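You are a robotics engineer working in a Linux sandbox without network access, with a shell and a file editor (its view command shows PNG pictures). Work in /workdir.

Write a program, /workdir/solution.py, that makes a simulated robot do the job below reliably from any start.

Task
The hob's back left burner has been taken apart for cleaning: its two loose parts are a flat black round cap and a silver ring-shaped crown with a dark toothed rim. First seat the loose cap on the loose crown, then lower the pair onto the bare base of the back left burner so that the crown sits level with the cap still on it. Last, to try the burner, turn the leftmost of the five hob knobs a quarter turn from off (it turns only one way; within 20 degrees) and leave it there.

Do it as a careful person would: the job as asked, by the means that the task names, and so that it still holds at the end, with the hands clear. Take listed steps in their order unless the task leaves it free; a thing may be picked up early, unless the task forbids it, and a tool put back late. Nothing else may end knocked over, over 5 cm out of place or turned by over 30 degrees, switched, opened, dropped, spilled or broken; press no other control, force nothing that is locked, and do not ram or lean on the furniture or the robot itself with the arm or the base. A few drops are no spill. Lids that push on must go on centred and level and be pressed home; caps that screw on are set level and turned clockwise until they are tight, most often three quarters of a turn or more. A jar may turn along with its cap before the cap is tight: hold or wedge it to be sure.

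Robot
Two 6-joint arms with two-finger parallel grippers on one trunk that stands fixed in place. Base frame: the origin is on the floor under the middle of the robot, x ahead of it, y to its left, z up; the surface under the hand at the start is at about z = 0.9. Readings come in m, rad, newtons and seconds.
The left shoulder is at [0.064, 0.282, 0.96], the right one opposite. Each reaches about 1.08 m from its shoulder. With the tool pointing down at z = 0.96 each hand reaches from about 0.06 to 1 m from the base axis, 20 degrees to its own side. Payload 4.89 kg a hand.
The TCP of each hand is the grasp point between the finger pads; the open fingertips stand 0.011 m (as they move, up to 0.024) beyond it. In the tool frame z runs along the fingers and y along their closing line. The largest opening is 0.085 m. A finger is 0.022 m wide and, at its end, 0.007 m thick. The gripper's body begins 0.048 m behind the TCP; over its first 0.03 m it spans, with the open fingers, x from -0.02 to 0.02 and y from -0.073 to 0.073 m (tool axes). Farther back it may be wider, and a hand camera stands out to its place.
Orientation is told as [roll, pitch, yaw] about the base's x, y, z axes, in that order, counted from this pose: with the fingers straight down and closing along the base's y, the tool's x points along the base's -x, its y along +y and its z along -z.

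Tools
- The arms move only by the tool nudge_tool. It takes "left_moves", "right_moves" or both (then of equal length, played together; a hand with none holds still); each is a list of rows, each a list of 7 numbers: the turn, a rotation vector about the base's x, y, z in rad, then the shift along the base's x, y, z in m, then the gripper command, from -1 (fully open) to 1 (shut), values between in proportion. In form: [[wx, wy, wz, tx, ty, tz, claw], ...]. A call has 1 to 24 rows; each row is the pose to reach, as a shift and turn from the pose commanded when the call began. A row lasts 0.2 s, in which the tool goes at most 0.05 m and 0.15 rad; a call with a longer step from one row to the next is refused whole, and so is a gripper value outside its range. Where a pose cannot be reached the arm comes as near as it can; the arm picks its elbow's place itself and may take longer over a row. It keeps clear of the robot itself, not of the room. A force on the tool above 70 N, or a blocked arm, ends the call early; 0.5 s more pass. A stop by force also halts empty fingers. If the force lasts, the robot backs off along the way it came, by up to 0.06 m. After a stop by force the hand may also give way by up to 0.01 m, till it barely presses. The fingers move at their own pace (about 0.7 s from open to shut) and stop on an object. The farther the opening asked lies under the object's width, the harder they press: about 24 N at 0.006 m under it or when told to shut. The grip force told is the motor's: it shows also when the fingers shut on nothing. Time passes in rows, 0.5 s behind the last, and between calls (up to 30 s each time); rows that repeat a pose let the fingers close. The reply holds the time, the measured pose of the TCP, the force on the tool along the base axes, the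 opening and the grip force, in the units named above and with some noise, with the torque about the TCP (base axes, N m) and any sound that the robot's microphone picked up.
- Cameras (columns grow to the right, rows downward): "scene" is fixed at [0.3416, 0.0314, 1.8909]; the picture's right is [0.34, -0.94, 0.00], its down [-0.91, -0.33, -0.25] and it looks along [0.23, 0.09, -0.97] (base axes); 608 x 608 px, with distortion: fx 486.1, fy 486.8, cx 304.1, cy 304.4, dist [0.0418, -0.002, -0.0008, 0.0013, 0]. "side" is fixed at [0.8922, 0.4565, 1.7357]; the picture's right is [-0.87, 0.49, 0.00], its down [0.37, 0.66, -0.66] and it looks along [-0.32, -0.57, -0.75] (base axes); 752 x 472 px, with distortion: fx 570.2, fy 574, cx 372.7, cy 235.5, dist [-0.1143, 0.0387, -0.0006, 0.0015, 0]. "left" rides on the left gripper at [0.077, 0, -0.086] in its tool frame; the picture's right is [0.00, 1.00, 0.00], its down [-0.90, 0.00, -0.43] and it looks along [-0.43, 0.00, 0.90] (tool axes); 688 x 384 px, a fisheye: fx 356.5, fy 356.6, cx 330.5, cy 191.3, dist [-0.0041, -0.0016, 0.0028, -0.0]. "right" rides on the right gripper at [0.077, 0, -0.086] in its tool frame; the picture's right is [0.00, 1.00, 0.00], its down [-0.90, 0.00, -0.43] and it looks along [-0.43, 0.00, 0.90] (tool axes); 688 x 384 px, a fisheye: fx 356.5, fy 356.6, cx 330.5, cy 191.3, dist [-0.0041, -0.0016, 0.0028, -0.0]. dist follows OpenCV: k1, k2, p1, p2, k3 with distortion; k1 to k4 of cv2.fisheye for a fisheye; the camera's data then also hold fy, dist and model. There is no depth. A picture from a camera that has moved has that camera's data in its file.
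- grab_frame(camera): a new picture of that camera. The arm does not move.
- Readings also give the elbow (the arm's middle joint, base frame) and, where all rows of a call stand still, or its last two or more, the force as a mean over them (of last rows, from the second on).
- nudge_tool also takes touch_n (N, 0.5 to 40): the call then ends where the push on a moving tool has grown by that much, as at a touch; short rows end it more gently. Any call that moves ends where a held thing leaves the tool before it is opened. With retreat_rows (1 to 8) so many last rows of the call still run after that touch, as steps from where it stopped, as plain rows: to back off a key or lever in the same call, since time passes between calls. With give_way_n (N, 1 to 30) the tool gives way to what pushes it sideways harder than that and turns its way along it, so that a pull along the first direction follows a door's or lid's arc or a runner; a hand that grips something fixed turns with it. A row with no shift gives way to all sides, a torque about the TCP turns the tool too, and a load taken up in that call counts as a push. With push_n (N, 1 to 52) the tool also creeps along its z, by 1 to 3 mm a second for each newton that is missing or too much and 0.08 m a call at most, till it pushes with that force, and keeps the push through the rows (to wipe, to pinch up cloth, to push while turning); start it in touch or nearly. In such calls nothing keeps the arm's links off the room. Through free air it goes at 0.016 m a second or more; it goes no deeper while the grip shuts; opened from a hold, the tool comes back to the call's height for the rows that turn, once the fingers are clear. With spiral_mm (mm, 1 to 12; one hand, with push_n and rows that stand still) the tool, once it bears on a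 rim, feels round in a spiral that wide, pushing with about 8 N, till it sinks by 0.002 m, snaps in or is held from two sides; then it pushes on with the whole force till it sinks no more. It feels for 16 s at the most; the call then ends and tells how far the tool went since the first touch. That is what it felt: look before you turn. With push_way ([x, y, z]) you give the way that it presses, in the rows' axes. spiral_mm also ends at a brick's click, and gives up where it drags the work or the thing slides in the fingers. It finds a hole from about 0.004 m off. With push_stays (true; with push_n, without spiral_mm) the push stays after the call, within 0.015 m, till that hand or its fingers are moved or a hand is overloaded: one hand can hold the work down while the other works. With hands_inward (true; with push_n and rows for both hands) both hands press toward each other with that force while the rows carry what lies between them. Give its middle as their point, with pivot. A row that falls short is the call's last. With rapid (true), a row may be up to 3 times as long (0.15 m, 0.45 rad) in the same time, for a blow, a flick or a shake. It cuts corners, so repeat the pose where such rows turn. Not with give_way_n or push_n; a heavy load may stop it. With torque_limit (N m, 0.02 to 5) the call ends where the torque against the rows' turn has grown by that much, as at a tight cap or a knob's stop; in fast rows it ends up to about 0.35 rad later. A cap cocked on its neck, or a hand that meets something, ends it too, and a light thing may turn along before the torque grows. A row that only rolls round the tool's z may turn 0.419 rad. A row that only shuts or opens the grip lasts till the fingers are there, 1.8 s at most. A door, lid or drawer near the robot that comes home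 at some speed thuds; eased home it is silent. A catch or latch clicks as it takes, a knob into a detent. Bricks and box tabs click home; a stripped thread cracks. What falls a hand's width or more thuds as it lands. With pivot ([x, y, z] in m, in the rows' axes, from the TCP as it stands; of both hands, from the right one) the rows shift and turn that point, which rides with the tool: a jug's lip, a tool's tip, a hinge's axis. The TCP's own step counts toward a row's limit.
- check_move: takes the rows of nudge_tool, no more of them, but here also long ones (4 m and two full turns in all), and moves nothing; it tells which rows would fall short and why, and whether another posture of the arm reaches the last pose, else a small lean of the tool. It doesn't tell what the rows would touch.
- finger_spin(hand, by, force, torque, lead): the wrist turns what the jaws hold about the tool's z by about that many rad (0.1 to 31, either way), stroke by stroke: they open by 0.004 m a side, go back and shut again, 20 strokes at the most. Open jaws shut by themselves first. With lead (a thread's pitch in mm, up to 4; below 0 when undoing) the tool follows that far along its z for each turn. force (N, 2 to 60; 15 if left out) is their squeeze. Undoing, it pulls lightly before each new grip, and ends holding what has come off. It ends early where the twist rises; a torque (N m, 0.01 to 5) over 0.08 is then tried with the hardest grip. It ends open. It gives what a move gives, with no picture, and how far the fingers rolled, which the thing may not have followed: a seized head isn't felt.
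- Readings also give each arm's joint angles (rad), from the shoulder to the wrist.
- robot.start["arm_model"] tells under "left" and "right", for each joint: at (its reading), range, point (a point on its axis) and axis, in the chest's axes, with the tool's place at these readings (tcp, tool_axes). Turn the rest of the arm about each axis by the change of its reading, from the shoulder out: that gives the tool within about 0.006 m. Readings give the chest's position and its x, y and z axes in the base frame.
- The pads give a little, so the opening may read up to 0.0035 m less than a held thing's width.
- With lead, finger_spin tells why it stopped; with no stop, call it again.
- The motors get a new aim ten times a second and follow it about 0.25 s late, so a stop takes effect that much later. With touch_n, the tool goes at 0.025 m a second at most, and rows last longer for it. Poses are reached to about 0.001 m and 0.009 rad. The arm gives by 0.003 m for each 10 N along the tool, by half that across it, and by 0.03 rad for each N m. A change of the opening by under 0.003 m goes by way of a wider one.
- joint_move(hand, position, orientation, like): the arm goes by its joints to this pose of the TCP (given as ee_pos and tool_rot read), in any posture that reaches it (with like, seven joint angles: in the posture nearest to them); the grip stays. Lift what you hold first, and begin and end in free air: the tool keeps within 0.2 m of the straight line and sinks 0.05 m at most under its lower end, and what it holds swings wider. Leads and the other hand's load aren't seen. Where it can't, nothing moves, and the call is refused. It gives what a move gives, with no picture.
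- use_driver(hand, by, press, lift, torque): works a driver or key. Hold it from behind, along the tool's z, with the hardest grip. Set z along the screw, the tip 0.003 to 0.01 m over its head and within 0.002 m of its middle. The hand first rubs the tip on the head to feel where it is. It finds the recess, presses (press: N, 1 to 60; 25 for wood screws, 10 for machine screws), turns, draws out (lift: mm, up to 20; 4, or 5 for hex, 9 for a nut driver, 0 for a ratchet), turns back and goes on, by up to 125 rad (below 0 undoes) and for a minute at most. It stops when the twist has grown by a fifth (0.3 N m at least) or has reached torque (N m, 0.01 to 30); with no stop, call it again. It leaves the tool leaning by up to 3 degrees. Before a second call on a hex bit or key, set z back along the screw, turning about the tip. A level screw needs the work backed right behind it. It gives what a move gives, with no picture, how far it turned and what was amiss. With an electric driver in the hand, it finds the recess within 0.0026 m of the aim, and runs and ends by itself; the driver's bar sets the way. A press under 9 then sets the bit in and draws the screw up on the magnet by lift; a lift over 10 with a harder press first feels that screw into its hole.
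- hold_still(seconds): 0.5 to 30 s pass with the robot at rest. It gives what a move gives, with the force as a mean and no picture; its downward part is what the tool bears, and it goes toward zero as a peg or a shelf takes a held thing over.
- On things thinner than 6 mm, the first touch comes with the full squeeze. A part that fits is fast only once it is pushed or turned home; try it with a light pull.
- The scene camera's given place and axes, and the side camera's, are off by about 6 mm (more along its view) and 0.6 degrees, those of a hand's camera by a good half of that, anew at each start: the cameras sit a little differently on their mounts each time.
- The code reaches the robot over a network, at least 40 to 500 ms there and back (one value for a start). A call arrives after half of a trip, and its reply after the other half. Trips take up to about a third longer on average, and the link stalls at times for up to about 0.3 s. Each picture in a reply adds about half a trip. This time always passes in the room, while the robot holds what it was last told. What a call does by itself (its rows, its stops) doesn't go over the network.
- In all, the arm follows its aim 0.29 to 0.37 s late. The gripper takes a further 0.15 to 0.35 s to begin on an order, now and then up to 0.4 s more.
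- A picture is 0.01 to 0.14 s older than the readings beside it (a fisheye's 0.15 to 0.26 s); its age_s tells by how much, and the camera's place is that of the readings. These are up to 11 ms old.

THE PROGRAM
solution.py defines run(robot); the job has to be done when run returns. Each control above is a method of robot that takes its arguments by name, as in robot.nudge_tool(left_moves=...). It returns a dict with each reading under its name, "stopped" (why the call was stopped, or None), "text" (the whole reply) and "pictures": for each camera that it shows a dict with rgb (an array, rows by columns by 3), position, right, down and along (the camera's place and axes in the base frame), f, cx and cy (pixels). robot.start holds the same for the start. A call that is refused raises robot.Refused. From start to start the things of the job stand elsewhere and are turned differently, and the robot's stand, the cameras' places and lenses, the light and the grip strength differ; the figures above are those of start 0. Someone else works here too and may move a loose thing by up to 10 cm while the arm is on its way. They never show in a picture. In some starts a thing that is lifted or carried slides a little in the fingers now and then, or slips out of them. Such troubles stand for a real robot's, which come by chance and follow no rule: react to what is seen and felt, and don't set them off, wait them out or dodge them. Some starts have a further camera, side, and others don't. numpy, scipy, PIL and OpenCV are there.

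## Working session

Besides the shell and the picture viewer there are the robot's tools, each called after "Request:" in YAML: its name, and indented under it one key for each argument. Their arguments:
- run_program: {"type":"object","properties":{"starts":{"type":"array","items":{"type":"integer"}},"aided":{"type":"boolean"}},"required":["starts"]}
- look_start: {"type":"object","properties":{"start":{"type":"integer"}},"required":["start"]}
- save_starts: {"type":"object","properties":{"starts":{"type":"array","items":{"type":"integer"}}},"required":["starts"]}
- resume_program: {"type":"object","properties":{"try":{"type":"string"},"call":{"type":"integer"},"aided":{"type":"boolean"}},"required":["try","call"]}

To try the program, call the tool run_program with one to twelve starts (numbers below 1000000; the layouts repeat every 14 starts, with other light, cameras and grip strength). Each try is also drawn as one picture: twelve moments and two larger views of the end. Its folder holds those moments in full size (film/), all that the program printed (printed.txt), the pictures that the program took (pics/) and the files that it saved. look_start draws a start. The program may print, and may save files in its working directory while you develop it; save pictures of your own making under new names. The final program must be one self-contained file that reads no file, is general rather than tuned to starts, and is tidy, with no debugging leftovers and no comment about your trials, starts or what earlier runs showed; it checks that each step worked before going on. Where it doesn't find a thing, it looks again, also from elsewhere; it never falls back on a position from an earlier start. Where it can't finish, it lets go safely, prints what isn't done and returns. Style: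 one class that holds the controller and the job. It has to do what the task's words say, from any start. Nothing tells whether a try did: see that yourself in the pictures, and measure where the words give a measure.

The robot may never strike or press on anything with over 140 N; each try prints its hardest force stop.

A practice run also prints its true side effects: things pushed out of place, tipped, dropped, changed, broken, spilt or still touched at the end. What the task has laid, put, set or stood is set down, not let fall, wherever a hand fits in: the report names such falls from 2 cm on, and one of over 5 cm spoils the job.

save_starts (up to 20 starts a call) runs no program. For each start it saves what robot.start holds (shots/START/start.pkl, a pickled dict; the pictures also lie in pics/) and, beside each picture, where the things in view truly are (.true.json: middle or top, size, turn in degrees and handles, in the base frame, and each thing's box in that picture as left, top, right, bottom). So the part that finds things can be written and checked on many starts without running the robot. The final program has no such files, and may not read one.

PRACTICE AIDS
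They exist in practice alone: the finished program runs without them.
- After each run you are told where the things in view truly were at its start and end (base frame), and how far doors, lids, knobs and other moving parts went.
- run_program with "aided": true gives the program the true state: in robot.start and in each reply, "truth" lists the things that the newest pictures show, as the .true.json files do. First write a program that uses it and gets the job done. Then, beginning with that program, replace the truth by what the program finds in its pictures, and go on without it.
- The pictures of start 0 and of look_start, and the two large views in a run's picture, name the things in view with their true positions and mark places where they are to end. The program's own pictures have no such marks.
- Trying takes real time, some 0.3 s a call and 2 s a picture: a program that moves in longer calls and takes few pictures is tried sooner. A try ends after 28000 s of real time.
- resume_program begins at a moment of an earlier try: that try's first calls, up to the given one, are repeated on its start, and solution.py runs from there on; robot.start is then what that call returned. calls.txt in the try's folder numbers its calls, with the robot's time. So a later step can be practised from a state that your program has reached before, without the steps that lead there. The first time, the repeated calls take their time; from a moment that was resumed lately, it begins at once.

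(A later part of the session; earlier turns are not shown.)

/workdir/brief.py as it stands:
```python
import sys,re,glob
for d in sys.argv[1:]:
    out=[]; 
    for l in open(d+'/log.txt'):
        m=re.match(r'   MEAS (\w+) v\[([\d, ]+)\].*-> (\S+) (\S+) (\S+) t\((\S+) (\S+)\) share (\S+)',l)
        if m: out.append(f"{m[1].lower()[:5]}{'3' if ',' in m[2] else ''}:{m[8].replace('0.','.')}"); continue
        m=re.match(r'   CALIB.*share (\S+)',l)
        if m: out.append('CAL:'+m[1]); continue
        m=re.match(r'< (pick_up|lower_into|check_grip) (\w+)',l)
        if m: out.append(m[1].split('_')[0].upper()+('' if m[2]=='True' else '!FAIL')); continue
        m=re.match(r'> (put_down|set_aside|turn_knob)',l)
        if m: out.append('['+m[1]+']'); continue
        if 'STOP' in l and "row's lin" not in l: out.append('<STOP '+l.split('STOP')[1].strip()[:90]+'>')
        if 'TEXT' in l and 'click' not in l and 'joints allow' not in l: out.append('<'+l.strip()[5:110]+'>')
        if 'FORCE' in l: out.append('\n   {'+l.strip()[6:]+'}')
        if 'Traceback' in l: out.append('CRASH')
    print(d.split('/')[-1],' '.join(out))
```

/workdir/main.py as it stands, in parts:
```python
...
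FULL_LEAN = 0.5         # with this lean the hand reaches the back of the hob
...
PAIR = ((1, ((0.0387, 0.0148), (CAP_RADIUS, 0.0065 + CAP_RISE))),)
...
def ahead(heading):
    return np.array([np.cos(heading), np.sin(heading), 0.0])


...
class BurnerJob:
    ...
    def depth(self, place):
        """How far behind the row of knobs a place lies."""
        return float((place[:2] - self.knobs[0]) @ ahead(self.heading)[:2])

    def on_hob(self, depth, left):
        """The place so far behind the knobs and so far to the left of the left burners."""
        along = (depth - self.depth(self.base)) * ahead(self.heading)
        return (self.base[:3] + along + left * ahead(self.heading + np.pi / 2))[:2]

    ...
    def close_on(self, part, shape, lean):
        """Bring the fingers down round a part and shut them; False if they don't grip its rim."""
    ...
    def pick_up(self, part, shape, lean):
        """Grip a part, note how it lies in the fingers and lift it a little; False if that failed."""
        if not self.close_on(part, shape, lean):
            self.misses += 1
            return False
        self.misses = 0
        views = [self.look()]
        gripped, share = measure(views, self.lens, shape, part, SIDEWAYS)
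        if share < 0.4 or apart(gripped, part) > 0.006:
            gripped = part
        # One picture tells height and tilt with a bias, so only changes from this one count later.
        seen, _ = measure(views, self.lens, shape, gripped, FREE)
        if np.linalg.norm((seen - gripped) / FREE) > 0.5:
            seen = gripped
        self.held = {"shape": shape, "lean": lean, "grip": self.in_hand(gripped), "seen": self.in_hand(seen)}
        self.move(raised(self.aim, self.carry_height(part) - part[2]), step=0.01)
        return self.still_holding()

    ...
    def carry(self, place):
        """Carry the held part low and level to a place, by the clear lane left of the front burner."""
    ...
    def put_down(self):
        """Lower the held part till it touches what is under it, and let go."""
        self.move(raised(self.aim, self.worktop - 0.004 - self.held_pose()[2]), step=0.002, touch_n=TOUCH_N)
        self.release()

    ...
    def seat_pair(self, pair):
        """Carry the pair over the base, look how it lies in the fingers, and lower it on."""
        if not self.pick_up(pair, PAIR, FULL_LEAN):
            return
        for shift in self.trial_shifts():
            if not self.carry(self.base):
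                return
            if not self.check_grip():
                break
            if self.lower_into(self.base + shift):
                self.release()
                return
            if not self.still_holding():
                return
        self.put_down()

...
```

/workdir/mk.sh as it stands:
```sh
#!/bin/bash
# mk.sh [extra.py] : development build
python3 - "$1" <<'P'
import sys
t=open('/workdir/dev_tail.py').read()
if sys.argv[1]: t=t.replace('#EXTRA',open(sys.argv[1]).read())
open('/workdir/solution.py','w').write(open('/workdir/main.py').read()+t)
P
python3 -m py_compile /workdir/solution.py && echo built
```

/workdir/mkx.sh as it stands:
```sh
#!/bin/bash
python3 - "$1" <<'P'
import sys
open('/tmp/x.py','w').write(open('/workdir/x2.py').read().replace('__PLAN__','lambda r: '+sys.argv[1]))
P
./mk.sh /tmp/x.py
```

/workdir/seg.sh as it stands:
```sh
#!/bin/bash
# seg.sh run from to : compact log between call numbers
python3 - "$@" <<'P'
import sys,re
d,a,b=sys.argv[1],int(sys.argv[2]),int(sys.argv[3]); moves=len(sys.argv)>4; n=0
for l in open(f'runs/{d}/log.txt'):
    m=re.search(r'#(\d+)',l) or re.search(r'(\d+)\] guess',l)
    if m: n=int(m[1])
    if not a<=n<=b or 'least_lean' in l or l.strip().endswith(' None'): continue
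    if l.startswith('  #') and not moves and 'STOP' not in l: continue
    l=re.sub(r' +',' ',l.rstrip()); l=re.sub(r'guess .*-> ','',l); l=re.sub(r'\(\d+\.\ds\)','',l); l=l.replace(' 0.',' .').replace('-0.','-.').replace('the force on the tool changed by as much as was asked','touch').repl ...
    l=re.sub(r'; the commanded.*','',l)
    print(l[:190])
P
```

```bash
cd /workdir; python3 brief.py runs/012_* | sed 's/ yaw [-0-9.]*//g; s/ 0\./ ./g' | cut -c1-330 | head -80
```

```text
012_start24 CAL:0.98 base3:.97 cap3:.88 
   {found CAP .4003 -0.1795 .9001 t(0.0 .0) // cap .400 -0.179 .9000 tilt 0 | crown .450 .050 .8998 tilt 0} crown3:.99 cap:.88 cap:.88 PICK cap:.87 CHECK crown:1.00 LOWER!FAIL 
   {miss CAP [-2.4  .8] sank False} cap3:.59 pair3:.68 
   {found CAP .4479 .0492 .9149 t(-0.4 1.5) // cap .447 .050 .9150 tilt 3 | crown .450 .050 .8998 tilt 0} cap:.93 cap:.96 PICK [set_aside] <STOP stopped in row 11 (left hand): the held thing left the tool; the commanded pose is now the> cap3:.12 cap3:.00 cap3:.90 
   {found CAP .4539 -0.1696 .9001 t(0.0 .0) // cap .453 -0.169 .9000 tilt 0 | crown .450 .050 .8998 tilt 0} crown3:1.00 cap:.89 cap:.88 PICK cap:.79 CHECK 
   {drop CAP at 45} cap3:.66 pair3:.53 
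   {found CAP .4638 -0.0076 .9086 t(16.4 5.4) // cap .464 -0.008 .9080 tilt 17 | crown .450 .049 .8998 tilt 0} cap:.73 cap:.84 PICK [set_aside] [put_down] cap3:.90 
   {found CAP .4504 -0.1421 .9001 t(0.0 .0) // cap .450 -0.142 .9000 tilt 0 | crown .450 .050 .8998 tilt 0} crown3:1.00 cap:.90 cap:.88 PICK cap:.81 CHECK crown:1.00 LOWER cap3:.77 pair3:.90 
   {found PAIR .4501 .0493 .9001 t(0.0 .0) // cap .450 .050 .9130 tilt 0 | crown .450 .050 .8998 tilt 0} pair:.96 pair:.96 PICK 
   {drop PAIR at 14} cap3:.71 cap3:.79 pair3:.83 
   {found PAIR .8572 -0.0371 .9133 t(3.8 -14.2) // cap .852 -0.038 .9260 tilt 16 | crown .855 -0.037 .9128 tilt 16} PICK!FAIL cap3:.81 pair3:.79 
   {found PAIR .8573 -0.0370 .9136 t(3.9 -14.2) // cap .852 -0.038 .9260 tilt 16 | crown .855 -0.037 .9128 tilt 16} pair:.54 pair:.94 [put_down] PICK!FAIL cap3:.79 pair3:.77 
   {found PAIR .8583 -0.0387 .9134 t(4.4 -14.1) // cap .853 -0.040 .9260 tilt 16 | crown .856 -0.039 .9128 tilt 16} PICK!FAIL cap3:.77 pair3:.82 
   {found PAIR .8582 -0.0388 .9134 t(4.4 -14.0) // cap .853 -0.040 .9260 tilt 16 | crown .856 -0.039 .9128 tilt 16} PICK!FAIL cap3:.78 pair3:.83 
   {found PAIR .8574 -0.0409 .9131 t(4.9 -13.6) // cap .852 -0.042 .9260 tilt 15 | crown .855 -0.041 .9128 tilt 15} PICK!FAIL cap3:.79 pair3:.79 
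   {found PAIR .8572 -0.0413 .9135 t(4.7 -13.4) // cap .852 -0.042 .9260 tilt 15 | crown .855 -0.041 .9128 tilt 15} pair:.56 pair:1.00 PICK pair:.99 CHECK LOWER!FAIL 
   {miss PAIR [ 4.5 -2.2] sank False} cap3:.82 pair3:.96 
   {found PAIR .9103 -0.0273 .9237 t(1.0 -2.1) // cap .909 -0.028 .9360 tilt 3 | crown .910 -0.027 .9228 tilt 3} pair:.68 pair:1.00 PICK pair:1.00 CHECK LOWER cap3:.84 pair3:.99 
   {found PAIR .9042 -0.0243 .9177 t(-0.1 .4) // cap .903 -0.024 .9310 tilt 0 | crown .904 -0.024 .9178 tilt 0}
012_start4 CAL:0.98 base3:.89 cap3:.84 
   {found CAP .4090 -0.0946 .9001 t(0.0 .0) // cap .409 -0.095 .9000 tilt 0 | crown .450 .100 .8998 tilt 0} crown3:.98 cap:.77 cap:.76 PICK cap:.87 CHECK crown:1.00 LOWER!FAIL 
   {miss CAP [-8.7  8.2] sank False} cap3:.49 pair3:.44 
   {found CAP .4403 .1089 .9168 t(-0.1 .2) // cap .441 .109 .9160 tilt 0 | crown .450 .100 .8998 tilt 0} cap:.43 cap:.83 PICK [set_aside] [put_down] cap3:.84 
   {found CAP .4511 -0.0898 .9001 t(0.0 .0) // cap .451 -0.090 .9000 tilt 0 | crown .450 .100 .8998 tilt 0} crown3:.98 cap:.86 cap:.86 PICK cap:.76 CHECK 
   {drop CAP at 48} cap3:.66 cap3:.63 
   {found CAP .4632 .0369 .9062 t(11.7 3.8) // cap .463 .036 .9060 tilt 13 | crown .450 .100 .8998 tilt 0} cap:.64 cap:.85 PICK [set_aside] [put_down] cap3:.82 
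   {found CAP .4521 -0.0895 .9001 t(0.0 .0) // cap .452 -0.090 .9000 tilt 0 | crown .450 .100 .8998 tilt 0} crown3:1.00 cap:.87 cap:.87 PICK cap:.79 CHECK crown:1.00 LOWER cap3:.71 pair3:.88 
   {found PAIR .4498 .1006 .9001 t(0.0 .0) // cap .450 .100 .9130 tilt 0 | crown .450 .100 .8998 tilt 0} pair:.95 pair:.96 PICK 
   {drop PAIR at 58} cap3:.68 pair3:.77 
   {found PAIR .8384 .0259 .9104 t(-0.6 -10.1) // cap .834 .025 .9230 tilt 11 | crown .837 .026 .9108 tilt 11} pair:.44 pair:.99 PICK pair:.97 CHECK LOWER!FAIL 
   {miss PAIR [6. 8.] sank False} cap3:.80 pair3:.90 
   {found PAIR .9071 .0358 .9217 t(-6.6 3.2) // cap .908 .038 .9340 tilt 8 | crown .908 .036 .9208 tilt 8} pair:.92 pair:.90 PICK pair:.97 CHECK LOWER cap3:.81 pair3:.91 
   {found PAIR .9047 .0274 .9179 t(0.7 .1) // cap .904 .027 .9310 tilt 0 | crown .905 .026 .9178 tilt 0}
012_start7 CAL:0.99 base3:.96 cap3:.71 
   {found CAP .4791 -0.0564 .9003 t(0.0 .0) // cap .479 -0.057 .9000 tilt 0 | crown .450 .100 .8998 tilt 0} crown3:.99 cap:.89 cap:.89 PICK cap:.85 CHECK crown:1.00 LOWER!FAIL 
   {miss CAP [-1.3  3.8] sank False} cap3:.46 pair3:.48 
   {found CAP .4486 .1050 .9157 t(4.3 -1.5) // cap .449 .104 .9160 tilt 4 | crown .450 .100 .8998 tilt 0} cap:.74 cap:.94 PICK [set_aside] [put_down] cap3:.86 
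   {found CAP .4482 -0.0882 .9003 t(0.0 .0) // cap .448 -0.089 .9000 tilt 0 | crown .450 .100 .8998 tilt 0} crown3:.98 cap:.93 cap:.93 PICK cap:.69 CHECK 
   {drop CAP at 49} cap3:.76 pair3:.54 
   {found CAP .4600 .0438 .9090 t(16.6 5.3) // cap .460 .042 .9080 tilt 18 | crown .450 .100 .8998 tilt 0} cap:.75 cap:.84 PICK [set_aside] [put_down] cap3:.88 
   {found CAP .4490 -0.0884 .9003 t(0.0 .0) // cap .449 -0.089 .9000 tilt 0 | crown .450 .100 .8998 tilt 0} crown3:.99 cap:.93 cap:.94 PICK cap:.84 CHECK crown:1.00 LOWER cap3:.71 pair3:.91 
   {found PAIR .4497 .1010 .9003 t(0.0 .0) // cap .449 .100 .9130 tilt 0 | crown .450 .100 .8998 tilt 0} pair:.81 pair:.96 PICK 
   {drop PAIR at 50} cap3:.71 pair3:.70 
   {found CAP .8435 .0249 .9250 t(-1.2 -15.2) // cap .843 .024 .9250 tilt 14 | crown .846 .024 .9118 tilt 14} <STOP stopped in row 2 (left hand): the held thing left the tool; the commanded pose is now the > PICK!FAIL cap3:.60 pair3:.80 
   {found PAIR .8496 .0221 .9127 t(-2.1 -13.8) // cap .845 .021 .9250 tilt 15 | crown .848 .022 .9118 tilt 15} PICK!FAIL cap3:.61 pair3:.80 
   {found PAIR .8496 .0237 .9126 t(0.2 -13.7) // cap .845 .023 .9250 tilt 15 | crown .848 .023 .9118 tilt 15} PICK!FAIL cap3:.67 pair3:.81 
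   {found PAIR .8491 .0244 .9127 t(-0.8 -13.7) // cap .844 .023 .9250 tilt 14 | crown .847 .024 .9118 tilt 14} PICK!FAIL cap3:.72 pair3:.84 
   {found PAIR .8487 .0243 .9129 t(-0.7 -13.5) // cap .844 .023 .9250 tilt 14 | crown .847 .024 .9118 tilt 14} PICK!FAIL cap3:.70 pair3:.81 
   {found PAIR .8489 .0244 .9128 t(0.2 -13.5) // cap .844 .024 .9250 tilt 14 | crown .847 .023 .9118 tilt 14} PICK!FAIL cap3:.70 pair3:.82 
   {found PAIR .8490 .0248 .9124 t(-0.6 -13.6) // cap .844 .024 .9250 tilt 14 | crown .847 .024 .9118 tilt 14} PICK!FAIL cap3:.68 pair3:.82 
   {found PAIR .8490 .0248 .9125 t(-0.6 -13.6) // cap .844 .024 .9250 tilt 14 | crown .847 .024 .9118 tilt 14} PICK!FAIL cap3:.71 pair3:.82 
   {found PAIR .8489 .0258 .9127 t(0.5 -13.5) // cap .844 .025 .9250 tilt 14 | crown .847 .025 .9118 tilt 14} PICK!FAIL cap3:.74 pair3:.83 
   {found PAIR .8487 .0260 .9125 t(-0.6 -13.6) // cap .844 .025 .9250 tilt 14 | crown .847 .026 .9118 tilt 14} PICK!FAIL cap3:.73 pair3:.83 
   {found PAIR .8489 .0260 .9125 t(-0.6 -13.5) // cap .844 .025 .9250 tilt 14 | crown .847 .026 .9118 tilt 14} PICK!FAIL cap3:.70 pair3:.80 
   {found PAIR .8494 .0281 .9125 t(0.5 -13.8) // cap .844 .028 .9250 tilt 14 | crown .848 .027 .9118 tilt 14} PICK!FAIL cap3:.67 pair3:.79 
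   {found PAIR .8494 .0283 .9125 t(0.6 -13.8) // cap .844 .028 .9250 tilt 14 | crown .848 .027 .9118 tilt 14} PICK!FAIL cap3:.73 pair3:.83 
   {found PAIR .8493 .0282 .9127 t(0.5 -13.7) // cap .844 .028 .9250 tilt 14 | crown .848 .027 .9118 tilt 14} PICK!FAIL
012_start8 CAL:0.02 CAL:0.97 base3:.96 cap3:.90 
   {found CAP .4126 .0007 .9001 t(0.0 .0) // cap .412 .001 .9000 tilt 0 | crown .465 .229 .8998 tilt 0} crown3:1.00 cap:.88 cap:.87 PICK cap:.76 CHECK crown:1.00 LOWER!FAIL 
   {miss CAP [-4. -0.] sank False} cap3:.60 pair3:.64 
   {found CAP .4617 .2279 .9149 t(-0.5 2.0) // cap .461 .228 .9150 tilt 3 | crown .465 .229 .8998 tilt 0} cap:.96 cap:.94 PICK [set_aside] [put_down] <STOP stopped in row 11 (left hand): the held thing left the tool; the commanded pose is now the> cap3:.89 
   {found CAP .4649 .0385 .9001 t(0.0 .0) // cap .464 .039 .9000 tilt 0 | crown .464 .228 .8998 tilt 0} crown3:1.00 cap:.72 cap:.86 PICK cap:.85 CHECK 
   {drop CAP at 69} cap3:.62 
   {found CAP .4688 .1654 .9062 t(12.5 .6) // cap .469 .165 .9060 tilt 13 | crown .464 .232 .8998 tilt 0} cap:.66 cap:.83 PICK [set_aside] [put_down] cap3:.91 
   {found CAP .4641 .0383 .9001 t(0.0 .0) // cap .464 .038 .9000 tilt 0 | crown .464 .232 .8998 tilt 0} crown3:1.00 cap:.90 cap:.89 PICK cap:.84 CHECK crown:1.00 LOWER cap3:.68 pair3:.86 
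   {found PAIR .4645 .2323 .9001 t(0.0 .0) // cap .464 .232 .9130 tilt 0 | crown .464 .232 .8998 tilt 0} pair:.93 pair:.93 PICK 
   {drop PAIR at 14} [put_down] cap3:.78 pair3:.94 
   {found PAIR .8889 .0758 .9205 t(1.4 -9.1) // cap .885 .076 .9330 tilt 9 | crown .887 .075 .9208 tilt 9} PICK!FAIL cap3:.84 pair3:1.00 
   {found PAIR .8902 .0755 .9207 t(0.3 -8.5) // cap .886 .075 .9340 tilt 9 | crown .889 .075 .9208 tilt 9} pair:.62 pair:.97 PICK pair:.97 CHECK LOWER!FAIL 
   {miss PAIR [6.6 7.5] sank False} cap3:.81 pair3:.83 
   {found PAIR .9112 .0852 .9232 t(-10.9 -1.6) // cap .910 .089 .9360 tilt 12 | crown .911 .087 .9228 tilt 12} pair:.95 pair:.97 PICK pair:.95 CHECK LOWER cap3:.83 pair3:.94 
   {found PAIR .9051 .0762 .9177 t(0.7 .2) // cap .904 .077 .9310 tilt 0 | crown .905 .076 .9178 tilt 0}
```

```bash
cd /workdir && grep -n "drop PAIR" runs/012_start7/log.txt; awk '/drop PAIR/{f=1} f' runs/012_start7/log.txt | awk '/> pick_up/{p=1} p{print} /< pick_up/{p=0; n++} n>=4{exit}' | sed 's/  */ /g; s/ 0\./ ./g; s/the force on the tool changed by as much as was asked/touch/' | cut -c1-190; echo; awk '/drop PAIR/{f=1} f' runs/012_start24/log.txt | awk '/> pick_up/{p=1} p{print} /< pick_up/{p=0; n++} n>=6{exit}' | sed 's/  */ /g; s/ 0\./ ./g; s/the force on the tool changed by as much as was asked/touch/' | cut -c1-170
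```

```text
271:   FORCE drop PAIR at 50
> pick_up #199
 #200 t352.0 goal [ .8275 .0254 .9769 -0.1124 -0.4946 .3493] err [ .1 -0.4 .1] op .0851 gf .1 F [1.1, .4, .9] 
 #201 t354.9 goal [ .8367 .0247 .9431 -0.1124 -0.4946 .3493] err [ . -1.1 .4] op .0851 gf .0 F [1.1, -0.1, -0.4] 
 #202 t356.5 goal [ .8367 .0245 .9432 -0.1124 -0.4946 .3493] err [-0.8 -1. 3.5] op .0664 gf .5 F [0.2, .8, 1.1] STOP stopped in row 2 (left hand): the held thing left the tool; the commanded
 #203 t358.6 goal [ .8359 .0235 .9467 -0.115 -0.496 .352 ] err [0. . .] op .0851 gf .1 F [0.3, .8, 1.3] 
 #204 t360.6 goal [ .8275 .0254 .9769 -0.1124 -0.4946 .3493] err [-0.7 -0.5 -0. ] op .0851 gf .1 F [0.4, -0.2, .2] 
< pick_up False
> pick_up #212
 #213 t376.8 goal [ .8328 .0253 .9657 .0561 -0.7401 -0.3531] err [ .1 -0.3 -1. ] op .0851 gf .1 F [0.7, -0.1, -0.1] 
 #214 t379.4 goal [ .8411 .0241 .9317 .0561 -0.7401 -0.3531] err [0.3 .1 .2] op .0851 gf .0 F [1.5, -0.3, .5] 
 #215 t381.5 goal [ .8412 .0241 .9318 .0561 -0.7401 -0.3531] err [0.1 .2 .4] op .0757 gf 30.5 F [-0.4, .6, 1.9] 
 #216 t384.1 goal [ .8412 .0241 .9319 .0561 -0.7401 -0.3531] err [-0. .4 -0.6] op .0853 gf .1 F [0.3, .0, -0.6] 
 #217 t386.0 goal [ .8328 .0253 .9657 .0561 -0.7401 -0.3531] err [ 1.1 -1.5 -0.4] op .0853 gf .0 F [-0.6, -0.4, .0] 
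< pick_up False
> pick_up #225
 #226 t402.5 goal [ .8328 .0224 .9657 -0.0929 -0.7278 .362 ] err [-0.4 -0.9 -0.1] op .0853 gf .1 F [-0.6, .6, .2] 
 #227 t405.3 goal [ .8411 .0225 .9317 -0.0929 -0.7278 .362 ] err [ .3 .1 -0.2] op .0853 gf .1 F [-0.7, .0, .0] 
 #228 t407.4 goal [ .8412 .0225 .9317 -0.0929 -0.7278 .362 ] err [0. .3 .2] op .0749 gf 28.6 F [-0.7, .8, 2.4] 
 #229 t409.6 goal [ .8412 .0226 .9317 -0.0929 -0.7278 .362 ] err [-0.1 .1 -0.6] op .0851 gf .1 F [0.2, -0.8, 1.5] 
 #230 t411.6 goal [ .8328 .0224 .9657 -0.0929 -0.7278 .362 ] err [-0.1 .3 -0.4] op .0851 gf .0 F [-0.1, -0.8, -0.4] 
< pick_up False
> pick_up #238
 #239 t428.0 goal [ .8322 .0252 .9657 -0.0164 -0.7383 .0035] err [ 1.3 -0.6 .8] op .0851 gf .0 F [0.0, -0.3, -0.1] 
 #240 t430.7 goal [ .8405 .0247 .9317 -0.0164 -0.7383 .0035] err [-1.7 .1 3.5] op .0851 gf .1 F [0.8, .4, .4] STOP stopped in row 9 (left hand): touch; the commanded pose now lies on the row
 #241 t432.6 goal [ .8322 .0252 .9657 -0.0164 -0.7383 .0035] err [ .6 -0.4 -1.2] op .0851 gf .0 F [0.8, -0.2, -0.3] 
< pick_up False

> pick_up #224
 #225 t336.5 goal [ .8399 -0.0407 .9661 .0901 -0.7462 -0.053 ] err [0.9 .1 .4] op .085 gf .0 F [0.4, -0.2, -0.4] 
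 #226 t339.1 goal [ .8485 -0.0384 .9322 .0901 -0.7462 -0.053 ] err [0. .4 2.2] op .085 gf .1 F [-0.5, 1.2, .8] STOP stopped in row 9 (left hand): touch; the commanded pos
 #227 t340.8 goal [ .8399 -0.0407 .9661 .0901 -0.7462 -0.053 ] err [0.1 .5 1.7] op .085 gf .0 F [1.2, -0.3, .3] 
< pick_up False
> pick_up #235
 #236 t355.6 goal [ .8401 -0.0394 .9665 .1841 -0.7074 -0.4195] err [ .8 .5 -0.3] op .085 gf .1 F [0.2, -0.5, .8] 
 #237 t357.9 goal [ .8487 -0.0371 .9326 .1841 -0.7074 -0.4195] err [ .1 -0.4 1. ] op .085 gf .1 F [0.0, .3, -0.6] 
 #238 t359.9 goal [ .8487 -0.0372 .9328 .1841 -0.7074 -0.4195] err [-0.6 -0.1 1.8] op .0771 gf 38.2 F [-1.2, -1.1, 3.3] 
 MEAS PAIR v[239] guess .8573 -0.0370 .9136 t(3.9 -14.2) -> .8576 -0.0365 .9136 t(3.9 -14.2) share .54 (0.9s) cap .853 -0.038 .9260 tilt 16 yaw 94.0 | crown .856 -0.037 .
 MEAS PAIR v[239] guess .8576 -0.0365 .9136 t(3.9 -14.2) -> .8584 -0.0377 .9141 t(2.5 -15.3) share .94 (0.1s) cap .853 -0.038 .9260 tilt 16 yaw 94.0 | crown .856 -0.037 .
 #240 t362.5 goal [ .8486 -0.0372 .9527 .1841 -0.7074 -0.4195] err [-0.2 -0.4 -0.4] op .0762 gf 35.9 F [-0.2, .2, -2.5] 
> put_down #240
 #241 t365.6 goal [ .8486 -0.0373 .9175 .1841 -0.7074 -0.4195] err [-1.2 -1.1 17.6] op .0762 gf 36.8 F [-1.4, 1.1, .0] STOP stopped in row 12 (left hand): touch; the comm
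> release #241
 #242 t367.5 goal [ .8486 -0.0373 .9351 .1841 -0.7074 -0.4195] err [-1.1 -1.1 -0. ] op .0852 gf .1 F [0.2, .5, .0] 
 #243 t369.4 goal [ .8484 -0.0375 .9751 .1841 -0.7074 -0.4195] err [-0.8 -0.6 -0.5] op .0852 gf .1 F [0.4, -0.5, .3] 
< release None
< put_down None
< pick_up False
> pick_up #251
 #252 t383.8 goal [ .8411 -0.0428 .9662 .1027 -0.7436 -0.0603] err [ .4 .8 -1.6] op .0852 gf .0 F [0.6, -0.2, .8] 
 #253 t386.3 goal [ .8496 -0.0402 .9323 .1027 -0.7436 -0.0603] err [-0.6 .5 1.3] op .0852 gf .0 F [0.4, .2, -0.6] STOP stopped in row 8 (left hand): touch; the commanded 
 #254 t388.0 goal [ .8411 -0.0428 .9662 .1027 -0.7436 -0.0603] err [-0.6 1. . ] op .0852 gf .1 F [-0.1, .4, -0.1] 
< pick_up False
> pick_up #262
 #263 t402.4 goal [ .8412 -0.0418 .9664 .1945 -0.7006 -0.4248] err [ . .4 -0.8] op .0852 gf .0 F [0.1, .1, -0.4] 
 #264 t404.8 goal [ .8496 -0.0392 .9325 .1945 -0.7006 -0.4248] err [-0. -1. -0.1] op .0852 gf .1 F [-0.3, -0.6, -0.6] 
 #265 t406.7 goal [ .8496 -0.0394 .9325 .1945 -0.7006 -0.4248] err [-0.2 -0.9 .2] op .077 gf 38.4 F [-0.2, -0.7, .3] 
 #266 t408.6 goal [ .8496 -0.0395 .9325 .1945 -0.7006 -0.4248] err [-0.2 -0.8 .2] op .0851 gf .1 F [-0.1, .1, .7] 
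 #267 t410.4 goal [ .8412 -0.0418 .9664 .1945 -0.7006 -0.4248] err [0.5 .8 .7] op .0851 gf .1 F [-0.1, -0.1, .9] 
< pick_up False
> pick_up #275
 #276 t424.8 goal [ .8408 -0.0467 .9659 .0103 -0.7526 .3081] err [-1. .3 -0.1] op .0851 gf .1 F [0.5, .6, -0.7] 
 #277 t427.4 goal [ .849 -0.0437 .932 .0103 -0.7526 .3081] err [-0.3 .3 .7] op .0851 gf .0 F [0.0, -0.3, .4] 
 #278 t429.3 goal [ .849 -0.0437 .9321 .0103 -0.7526 .3081] err [-0.4 .2 .9] op .0768 gf 37.7 F [0.6, -1.0, 1.5] 
 #279 t431.2 goal [ .8489 -0.0436 .9323 .0103 -0.7526 .3081] err [-0.3 .1 .7] op .0849 gf .1 F [0.3, .0, .0] 
 #280 t433.0 goal [ .8408 -0.0467 .9659 .0103 -0.7526 .3081] err [0.6 1.4 .4] op .0849 gf .0 F [-0.7, .0, .9] 
< pick_up False
> pick_up #288
 #289 t447.7 goal [ .8406 -0.0458 .9664 .109 -0.7313 -0.0634] err [-0.4 .8 -0.1] op .0849 gf .0 F [-0.5, -0.8, .0] 
 #290 t450.1 goal [ .8487 -0.043 .9325 .109 -0.7313 -0.0634] err [-0. -0.1 -0.2] op .0849 gf .0 F [0.3, -0.1, -0.2] 
 #291 t452.0 goal [ .8487 -0.043 .9324 .109 -0.7313 -0.0634] err [-0.2 -0.1 -0. ] op .0785 gf 40.9 F [-0.2, -0.4, .6] 
 MEAS PAIR v[292] guess .8572 -0.0413 .9135 t(4.7 -13.4) -> .8566 -0.0416 .9135 t(4.7 -13.4) share .56 (1.0s) cap .852 -0.043 .9260 tilt 15 yaw 90.0 | crown .856 -0.042 .
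 MEAS PAIR v[292] guess .8566 -0.0416 .9135 t(4.7 -13.4) -> .8581 -0.0423 .9137 t(3.9 -14.8) share 1.00 (0.1s) cap .852 -0.043 .9260 tilt 15 yaw 90.0 | crown .856 -0.042 
 #293 t454.8 goal [ .8487 -0.043 .9521 .109 -0.7313 -0.0634] err [-0.1 1.2 -2.5] op .0785 gf 40.8 F [-0.7, .1, -0.9] 
< pick_up True [-0.0067 . -0.0195 .4765 -0.0081 .8792]
```

```bash
cd /workdir && for r in 24 8; do grep -B7 -A9 "held thing left" runs/012_start$r/log.txt | sed 's/  */ /g; s/ 0\./ ./g; s/guess.*->//' | cut -c1-165; echo; done; sed -n 1,22p runs/012_start8/log.txt | grep -v "^  #\|least" | cut -c1-220
```

```text
 #81 t120.2 goal [ .4484 .0493 .9319 -0.0063 .0264 -0.0001] err [ .2 -0.2 1. ] op .085 gf .1 F [0.7, .7, .1] 
 #82 t122.3 goal [ .4484 .0492 .9321 -0.0063 .0264 -0.0001] err [0.1 .1 .2] op .0755 gf 33.2 F [-0.1, -0.9, .5] 
 MEAS CAP v[83]  .4472 .0487 .9149 t(-0.4 1.5) share .93 (0.1s) cap .447 .049 .9150 tilt 3 yaw 29.0 | crown .450 .050 .8998 tilt 0 yaw -90.0
 MEAS CAP v[83]  .4469 .0486 .9155 t(-1.2 1.9) share .96 (0.1s) cap .447 .049 .9150 tilt 3 yaw 29.0 | crown .450 .050 .8998 tilt 0 yaw -90.0
 #84 t124.0 goal [ .4484 .0493 .9504 -0.0063 .0264 -0.0001] err [-0.3 -0.2 -0.9] op .0755 gf 33.0 F [-1.5, .1, -0.8] 
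< pick_up True [-0.0008 -0.0005 -0.0175 .0004 -0.0007 1. ]
> set_aside #84
 #85 t127.0 goal [ .4512 -0.1402 .9506 -0.0007 -0.0004 . ] err [ 1.4 .5 -1. ] op .0664 gf .0 F [-0.3, -0.2, -0.5] STOP stopped in row 11 (left hand): the held thing 
> release #85
 #86 t129.0 goal [ .4526 -0.1397 .9496 .005 . .002 ] err [-0.1 . -0.1] op .0853 gf .0 F [-0.1, .2, .0] 
 #87 t130.9 goal [ .4526 -0.1397 .9896 .005 . .002 ] err [-0.5 .1 -0.4] op .0853 gf .1 F [0.1, -0.3, .4] 
< release None
< set_aside None
> find_cap #87
> least_lean #87
< least_lean .0
 #89 t132.8 goal [ .4618 -0.1401 .9901 . -0. -0. ] err [-0.5 .4 .2] op .0853 gf .0 F [0.7, .2, -0.6] 

 MEAS CAP v[102]  .4617 .2274 .9149 t(-0.5 2.0) share .96 (0.1s) cap .461 .227 .9150 tilt 3 yaw -61.0 | crown .465 .228 .8998 tilt 0 yaw -83.0
 MEAS CAP v[102]  .4614 .2274 .9154 t(-0.6 3.2) share .94 (0.1s) cap .461 .227 .9150 tilt 3 yaw -61.0 | crown .465 .228 .8998 tilt 0 yaw -83.0
 #103 t186.4 goal [ .4624 .2279 .9504 -0.0086 .0348 -0.0032] err [-0.1 -0.2 -0.8] op .0755 gf 22.9 F [0.0, .3, -0.8] 
< pick_up True [-0.0001 -0.0001 -0.018 -0.0032 .0036 1. ]
> set_aside #103
 #104 t189.6 goal [ .4646 .0387 .951 .0036 .0032 -0.0031] err [0.2 .1 .2] op .0755 gf 22.8 F [-0.2, .4, -1.4] 
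> put_down #104
 #105 t192.5 goal [ .4646 .0387 .9139 .0036 .0032 -0.0031] err [ .3 .3 20.6] op .0664 gf .1 F [-0.1, .1, .0] STOP stopped in row 11 (left hand): the held thing left 
> release #105
 #106 t194.7 goal [ .4649 .039 .9345 .004 . -0. ] err [0.1 . . ] op .0855 gf .1 F [-0.8, -0.2, .1] 
 #107 t196.9 goal [ .4649 .039 .9745 .004 . -0. ] err [-0.3 -0.1 -0.5] op .0855 gf .0 F [-0.3, .2, .6] 
< release None
< put_down None
< set_aside None
> find_cap #107
> least_lean #107
< least_lean .0

> find_knobs #1
   PEAKS knob v3 1.00(0.568,-0.010) 1.00(0.446,0.144) 1.00(0.568,-0.074) 0.95(0.568,-0.270) 0.9
< find_knobs None
> calibrate #3
   PEAKS crown v6 1.00(0.448,0.148) 0.42(0.642,-0.076) 0.38(0.578,-0.098) 0.38(0.578,-0.048) 0.9
   PEAKS crown v6 1.00(0.444,0.142) 0.48(0.566,-0.096) 0.43(0.630,-0.074) 0.42(0.568,-0.046) 0.915
   PEAKS crown v6 0.97(0.438,0.134) 0.47(0.556,-0.092) 0.46(0.618,-0.074) 0.43(0.558,-0.042) 0.93
   CALIB v[9, 11, 13, 17, 19, 21] 0.4555 0.1640 0.9057 t(-0.0 -0.0) lens [ 0.0045 -0.0012  0.0017  0.0034 -0.0002  0.0175 -0.1122] share 0.02  cap 0.412 0.001 0.9000 tilt 0 yaw -61.0 | crown 0.465 0.229 0.8998 tilt 0 yaw
```

```bash
cd /workdir && python3 - <<'E'
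s=open('main.py').read()
def rep(a,b):
    global s
    assert s.count(a)==1,(a,s.count(a)); s=s.replace(a,b)
rep('''        if not self.close_on(part, shape, lean):
''','''        # A part that tilts toward the robot must not add to the lean, or the camera meets the hob.
        lean = np.clip(lean + part[3:] @ ahead(self.heading + np.pi / 2)[:2], 0.0, lean)
        if not self.close_on(part, shape, lean):
''')
rep('''        if not self.pick_up(pair, PAIR, FULL_LEAN):
            return
''','''        if not self.pick_up(pair, PAIR, FULL_LEAN):
            return
        if self.held["lean"] < FULL_LEAN - 0.1:
            # With so upright a grip the base is out of reach: set the pair flat for a new one.
            if self.carry(self.on_hob(self.depth(self.base) - 0.11, 0.04)):
                self.put_down()
            return
''')
open('main.py','w').write(s)
E
./seg.sh 012_start24 87 110 | cut -c1-150; ./mkx.sh '[("drop PAIR", r.uniform(.2,.42)), ("drop PAIR", r.uniform(.04,.075)), ("drop PAIR", r.uniform(.015,.04)), ("drop PAIR", r.uniform(.003,.015))]'
```

```text
> find_cap #87
 MEAS CAP v[90, 92, 94] .4910 -.1357 .9024 t(-1.2 10.2) share .12  cap .451 -.074 .9000 tilt 0 yaw 29.0 | crown .450 .050 .8998 tilt 0 yaw -90.0
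 PEAKS cap v97 .85(0.452,-.078) .31(0.570,-.084) .9
 PEAKS cap v97 .88(0.446,-.082) .915
 PEAKS cap v97 .84(0.442,-.086) .93
 MEAS CAP v[100, 102, 104] .4424 -.0793 .9187 t(13.6 8.1) share .00  cap .453 -.169 .9000 tilt 0 yaw 29.0 | crown .450 .050 .8998 tilt 0 yaw -90.0
 PEAKS cap v107 .92(0.454,-.168) .49(0.452,0.050) .31(0.700,-.034) .9
 PEAKS cap v107 .92(0.448,-.162) .69(0.700,-.034) .50(0.448,0.048) .32(0.562,-.078) .915
 PEAKS cap v107 .90(0.444,-.156) .64(0.684,-.032) .40(0.444,0.046) .93
built
```

Request:
run_program:
  starts: [7,24,12,16]
  aided: true

```text
start 7: the program ran to its end; ended at 412 s after 235 calls; force stops 0; side effects: none; picture: runs/013_start7/film.png
truly, at the start (base frame, m): medium burner cap middle [0.479, -0.057, 0.904], turned -139.0 degrees; back left burner crown top [0.45, 0.1, 0.916], turned -90.0 degrees; medium burner crown middle [0.45, 0.1, 0.908], turned -90.0 degrees; back left burner knob middle [0.569, -0.053, 0.916], turned to 0.0 degrees (shut 0.0, open 150.0); front left burner knob middle [0.569, -0.119, 0.916], turned to 0.0 degrees (shut 0.0, open 150.0); middle burner knob middle [0.569, -0.185, 0.916], turned to 0.0 degrees (shut 0.0, open 150.0); front right burner knob middle [0.569, -0.251, 0.916], turned to 0.0 degrees (shut 0.0, open 150.0); small burner cap middle [0.698, 0.018, 0.935], turned -90.0 degrees; striped tea towel middle [0.666, 0.28, 0.911]; small burner crown middle [0.698, 0.019, 0.926], turned -90.0 degrees; back right burner knob middle [0.569, -0.317, 0.916], turned to 0.0 degrees (shut 0.0, open 150.0)
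truly, at the end (base frame, m): medium burner cap middle [0.903, 0.027, 0.935], turned -137.0 degrees; back left burner crown top [0.904, 0.026, 0.934], turned -88.0 degrees; medium burner crown middle [0.904, 0.026, 0.926], turned -88.0 degrees; back left burner knob middle [0.569, -0.053, 0.916], turned to 0.0 degrees (shut 0.0, open 150.0); striped tea towel middle [0.666, 0.28, 0.911]; small burner cap middle [0.698, 0.018, 0.935], turned -90.0 degrees; small burner crown middle [0.698, 0.019, 0.926], turned -90.0 degrees; top narrow unit drawer middle [0.59, 0.275, 0.778], slid to 0.0 (shut 0.0, open 0.66); front left burner knob middle [0.569, -0.119, 0.916], turned to 0.0 degrees (shut 0.0, open 150.0)
truly, parts that move: back left burner knob turns from 0 (shut) to 150 (open) degrees: 0 at the start, 0 to 0 on the way, 0 at the end; front left burner knob turns from 0 (shut) to 150 (open) degrees: 0 at the start, 0 to 0 on the way, 0 at the end; middle burner knob turns from 0 (shut) to 150 (open) degrees: 0 at the start, 0 to 0 on the way, 0 at the end; front right burner knob turns from 0 (shut) to 150 (open) degrees: 0 at the start, 0 to 0 on the way, 0 at the end; back right burner knob turns from 0 (shut) to 150 (open) degrees: 0 at the start, 0 to 0 on the way, 0 at the end; top narrow unit drawer slides from 0 (shut) to 660 (open) mm: 0 at the start, 0 to 0 on the way, 0 at the end; second narrow unit drawer slides from 0 (shut) to 660 (open) mm: 0 at the start, 0 to 0 on the way, 0 at the end; pepper grinder head turns from 0 (shut) to 360 (open) degrees: 0 at the start, 0 to 0 on the way, 0 at the end
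Done: the burner is together and its knob is turned a quarter turn.

start 24: the program ran to its end; ended at 461 s after 292 calls; force stops 0; side effects: none; picture: runs/013_start24/film.png
truly, at the start (base frame, m): medium burner cap middle [0.4, -0.179, 0.904], turned 29.0 degrees; back left burner crown top [0.45, 0.05, 0.916], turned -90.0 degrees; medium burner crown middle [0.45, 0.05, 0.908], turned -90.0 degrees; back left burner knob middle [0.569, -0.103, 0.916], turned to 0.0 degrees (shut 0.0, open 150.0); middle burner knob middle [0.569, -0.235, 0.916], turned to 0.0 degrees (shut 0.0, open 150.0); front left burner knob middle [0.569, -0.169, 0.916], turned to 0.0 degrees (shut 0.0, open 150.0); front right burner knob middle [0.569, -0.301, 0.916], turned to 0.0 degrees (shut 0.0, open 150.0); back right burner knob middle [0.569, -0.367, 0.916], turned to 0.0 degrees (shut 0.0, open 150.0); striped tea towel middle [0.666, 0.23, 0.911]; small burner cap middle [0.698, -0.032, 0.935], turned -90.0 degrees
truly, at the end (base frame, m): medium burner cap middle [0.904, -0.024, 0.935], turned 22.0 degrees; back left burner crown top [0.905, -0.024, 0.934], turned -95.0 degrees; medium burner crown middle [0.905, -0.024, 0.926], turned -95.0 degrees; back left burner knob middle [0.569, -0.103, 0.916], turned to 0.0 degrees (shut 0.0, open 150.0); striped tea towel middle [0.666, 0.23, 0.911]; small burner cap middle [0.698, -0.032, 0.935], turned -90.0 degrees; left pan support middle [0.38, 0.555, 0.922], turned 0.0 degrees; small burner crown middle [0.698, -0.032, 0.926], turned -90.0 degrees
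truly, parts that move: back left burner knob turns from 0 (shut) to 150 (open) degrees: 0 at the start, 0 to 0 on the way, 0 at the end; middle burner knob turns from 0 (shut) to 150 (open) degrees: 0 at the start, 0 to 0 on the way, 0 at the end; front left burner knob turns from 0 (shut) to 150 (open) degrees: 0 at the start, 0 to 0 on the way, 0 at the end; front right burner knob turns from 0 (shut) to 150 (open) degrees: 0 at the start, 0 to 0 on the way, 0 at the end; back right burner knob turns from 0 (shut) to 150 (open) degrees: 0 at the start, 0 to 0 on the way, 0 at the end; top narrow unit drawer slides from 0 (shut) to 660 (open) mm: 0 at the start, 0 to 0 on the way, 0 at the end; second narrow unit drawer slides from 0 (shut) to 660 (open) mm: 0 at the start, 0 to 0 on the way, 0 at the end; pepper grinder head turns from 0 (shut) to 360 (open) degrees: 0 at the start, 0 to 0 on the way, 0 at the end
Done: the burner is together and its knob is turned a quarter turn.

start 12: the program ran to its end; ended at 874 s after 521 calls; force stops 0; side effects: none; picture: runs/013_start12/film.png
truly, at the start (base frame, m): medium burner cap middle [0.373, -0.105, 0.904], turned -121.0 degrees; back left burner crown top [0.45, 0.15, 0.916], turned -90.0 degrees; medium burner crown middle [0.45, 0.15, 0.908], turned -90.0 degrees; back left burner knob middle [0.569, -0.003, 0.916], turned to 0.0 degrees (shut 0.0, open 150.0); front right burner knob middle [0.569, -0.201, 0.916], turned to 0.0 degrees (shut 0.0, open 150.0); back right burner knob middle [0.569, -0.267, 0.916], turned to 0.0 degrees (shut 0.0, open 150.0); middle burner knob middle [0.569, -0.135, 0.916], turned to 0.0 degrees (shut 0.0, open 150.0); front left burner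 knob middle [0.569, -0.069, 0.916], turned to 0.0 degrees (shut 0.0, open 150.0); small saucepan middle [0.739, -0.145, 0.996], turned -176.0 degrees; egg middle [0.824, -0.165, 0.975], turned 148.0 degrees; egg middle [0.805, -0.098, 0.975], turned 42.0 degrees; wok burner cap middle [0.803, -0.136, 0.932], turned -90.0 degrees; wok burner crown middle [0.803, -0.136, 0.924], turned -90.0 degrees; centre pan support middle [0.807, -0.135, 0.927], turned -90.0 degrees; right pan support middle [0.807, -0.343, 0.927], turned -90.0 degrees; small burner cap middle [0.699, 0.068, 0.935], turned -90.0 degrees
truly, at the end (base frame, m): medium burner cap middle [0.451, 0.15, 0.917], turned -128.0 degrees; back left burner crown top [0.452, 0.15, 0.916], turned -73.0 degrees; medium burner crown middle [0.452, 0.15, 0.908], turned -73.0 degrees; back left burner knob middle [0.569, -0.003, 0.916], turned to 0.0 degrees (shut 0.0, open 150.0); striped tea towel middle [0.666, 0.33, 0.911]; small burner cap middle [0.699, 0.068, 0.935], turned -90.0 degrees; small burner crown middle [0.699, 0.068, 0.926], turned -90.0 degrees; front left burner knob middle [0.569, -0.069, 0.916], turned to 0.0 degrees (shut 0.0, open 150.0); middle burner knob middle [0.569, -0.135, 0.916], turned to 0.0 degrees (shut 0.0, open 150.0)
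truly, parts that move: back left burner knob turns from 0 (shut) to 150 (open) degrees: 0 at the start, 0 to 0 on the way, 0 at the end; front right burner knob turns from 0 (shut) to 150 (open) degrees: 0 at the start, 0 to 0 on the way, 0 at the end; back right burner knob turns from 0 (shut) to 150 (open) degrees: 0 at the start, 0 to 0 on the way, 0 at the end; middle burner knob turns from 0 (shut) to 150 (open) degrees: 0 at the start, 0 to 0 on the way, 0 at the end; front left burner knob turns from 0 (shut) to 150 (open) degrees: 0 at the start, 0 to 0 on the way, 0 at the end; pepper grinder head turns from 0 (shut) to 360 (open) degrees: 0 at the start, 0 to 0 on the way, 0 at the end; salt grinder head turns from 0 (shut) to 360 (open) degrees: -0 at the start, -0 to -0 on the way, -0 at the end; top wide unit pan drawer slides from 0 (shut) to 660 (open) mm: 0 at the start, 0 to 0 on the way, 0 at the end
Stopped, because the parts don't come to rest in their seats. Not done: seat the pair on the base; turn the knob.
Traceback (most recent call last):
  File "solution.py", line 995, in run
    try: Dev(_Spy(robot)).run()
         ~~~~~~~~~~~~~~~~~~~~^^
  File "solution.py", line 407, in run
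    self.withdraw()
    ~~~~~~~~~~~~~^^
  File "solution.py", line 945, in g
    _log(f"> {n} #{self.robot.n}"); r = f(self, *a, **k)
                                        ~^^^^^^^^^^^^^^^
  File "solution.py", line 490, in withdraw
    self.travel(np.array([0.42, 0.2, self.worktop + 0.25, 0.0, 0.0, 0.0]))
    ~~~~~~~~~~~^^^^^^^^^^^^^^^^^^^^^^^^^^^^^^^^^^^^^^^^^^^^^^^^^^^^^^^^^^^
  File "solution.py", line 474, in travel
    return self.move(goal, hold=hold)
           ~~~~~~~~~^^^^^^^^^^^^^^^^^
  File "solution.py", line 989, in move
    return super().move(goal, *a, **k)
           ~~~~~~~~~~~~^^^^^^^^^^^^^^^
  File "solution.py", line 933, in move
    r = super().move(goal, *a, **k); R = self.reading
  File "solution.py", line 424, in move
    self.reading = self.robot.nudge_tool(left_moves=rows.tolist(), **limits)
                   ~~~~~~~~~~~~~~~~~~~~~^^^^^^^^^^^^^^^^^^^^^^^^^^^^^^^^^^^^
  File "solution.py", line 924, in call
    if s.n > 520: raise SystemError('too many calls')
                  ^^^^^^^^^^^^^^^^^^^^^^^^^^^^^^^^^^^
SystemError: too many calls

start 16: the program ran to its end; ended at 772 s after 521 calls; force stops 0; side effects: none; picture: runs/013_start16/film.png
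truly, at the start (base frame, m): medium burner cap middle [0.486, -0.014, 0.904], turned -83.0 degrees; back left burner crown top [0.45, 0.15, 0.916], turned -90.0 degrees; medium burner crown middle [0.45, 0.15, 0.908], turned -90.0 degrees; back left burner knob middle [0.569, -0.003, 0.916], turned to 0.0 degrees (shut 0.0, open 150.0); middle burner knob middle [0.569, -0.135, 0.916], turned to 0.0 degrees (shut 0.0, open 150.0); front right burner knob middle [0.569, -0.201, 0.916], turned to 0.0 degrees (shut 0.0, open 150.0); front left burner knob middle [0.569, -0.069, 0.916], turned to 0.0 degrees (shut 0.0, open 150.0); back right burner knob middle [0.569, -0.267, 0.916], turned to 0.0 degrees (shut 0.0, open 150.0); striped tea towel middle [0.666, 0.33, 0.911]; small burner cap middle [0.698, 0.068, 0.935], turned -90.0 degrees; small saucepan middle [0.739, -0.144, 0.996], turned -175.0 degrees; small burner crown middle [0.698, 0.069, 0.926], turned -90.0 degrees; egg middle [0.805, -0.098, 0.975], turned 42.0 degrees
truly, at the end (base frame, m): medium burner cap middle [0.45, 0.148, 0.917], turned -21.0 degrees; back left burner crown top [0.45, 0.149, 0.916], turned -37.0 degrees; medium burner crown middle [0.45, 0.149, 0.908], turned -37.0 degrees; back left burner knob middle [0.569, -0.003, 0.916], turned to 0.0 degrees (shut 0.0, open 150.0); front left burner knob middle [0.569, -0.069, 0.916], turned to 0.0 degrees (shut 0.0, open 150.0); small burner cap middle [0.698, 0.068, 0.935], turned -90.0 degrees; small burner crown middle [0.698, 0.069, 0.926], turned -90.0 degrees; striped tea towel middle [0.666, 0.33, 0.911]; middle burner knob middle [0.569, -0.135, 0.916], turned to 0.0 degrees (shut 0.0, open 150.0); front right burner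 knob middle [0.569, -0.201, 0.916], turned to 0.0 degrees (shut 0.0, open 150.0); egg middle [0.805, -0.098, 0.975], turned 42.0 degrees; back right burner knob middle [0.569, -0.267, 0.916], turned to 0.0 degrees (shut 0.0, open 150.0)
truly, parts that move: back left burner knob turns from 0 (shut) to 150 (open) degrees: 0 at the start, 0 to 0 on the way, 0 at the end; middle burner knob turns from 0 (shut) to 150 (open) degrees: 0 at the start, 0 to 0 on the way, 0 at the end; front right burner knob turns from 0 (shut) to 150 (open) degrees: 0 at the start, 0 to 0 on the way, 0 at the end; front left burner knob turns from 0 (shut) to 150 (open) degrees: 0 at the start, 0 to 0 on the way, 0 at the end; back right burner knob turns from 0 (shut) to 150 (open) degrees: 0 at the start, 0 to 0 on the way, 0 at the end; pepper grinder head turns from 0 (shut) to 360 (open) degrees: 0 at the start, 0 to 0 on the way, 0 at the end; salt grinder head turns from 0 (shut) to 360 (open) degrees: -0 at the start, -0 to -0 on the way, -0 at the end; kitchen timer dial turns from 0 (shut) to 355 (open) degrees: 0 at the start, 0 to 0 on the way, 0 at the end
Stopped, because the parts don't come to rest in their seats. Not done: seat the cap on the crown; seat the pair on the base; turn the knob.
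Traceback (most recent call last):
  File "solution.py", line 995, in run
    try: Dev(_Spy(robot)).run()
         ~~~~~~~~~~~~~~~~~~~~^^
  File "solution.py", line 407, in run
    self.withdraw()
    ~~~~~~~~~~~~~^^
  File "solution.py", line 945, in g
    _log(f"> {n} #{self.robot.n}"); r = f(self, *a, **k)
                                        ~^^^^^^^^^^^^^^^
  File "solution.py", line 488, in withdraw
    self.move(raised(self.aim, max(0.0, self.worktop + 0.12 - self.aim[2])))
    ~~~~~~~~~^^^^^^^^^^^^^^^^^^^^^^^^^^^^^^^^^^^^^^^^^^^^^^^^^^^^^^^^^^^^^^^
  File "solution.py", line 989, in move
    return super().move(goal, *a, **k)
           ~~~~~~~~~~~~^^^^^^^^^^^^^^^
  File "solution.py", line 933, in move
    r = super().move(goal, *a, **k); R = self.reading
  File "solution.py", line 424, in move
    self.reading = self.robot.nudge_tool(left_moves=rows.tolist(), **limits)
                   ~~~~~~~~~~~~~~~~~~~~~^^^^^^^^^^^^^^^^^^^^^^^^^^^^^^^^^^^^
  File "solution.py", line 924, in call
    if s.n > 520: raise SystemError('too many calls')
                  ^^^^^^^^^^^^^^^^^^^^^^^^^^^^^^^^^^^
SystemError: too many calls
```

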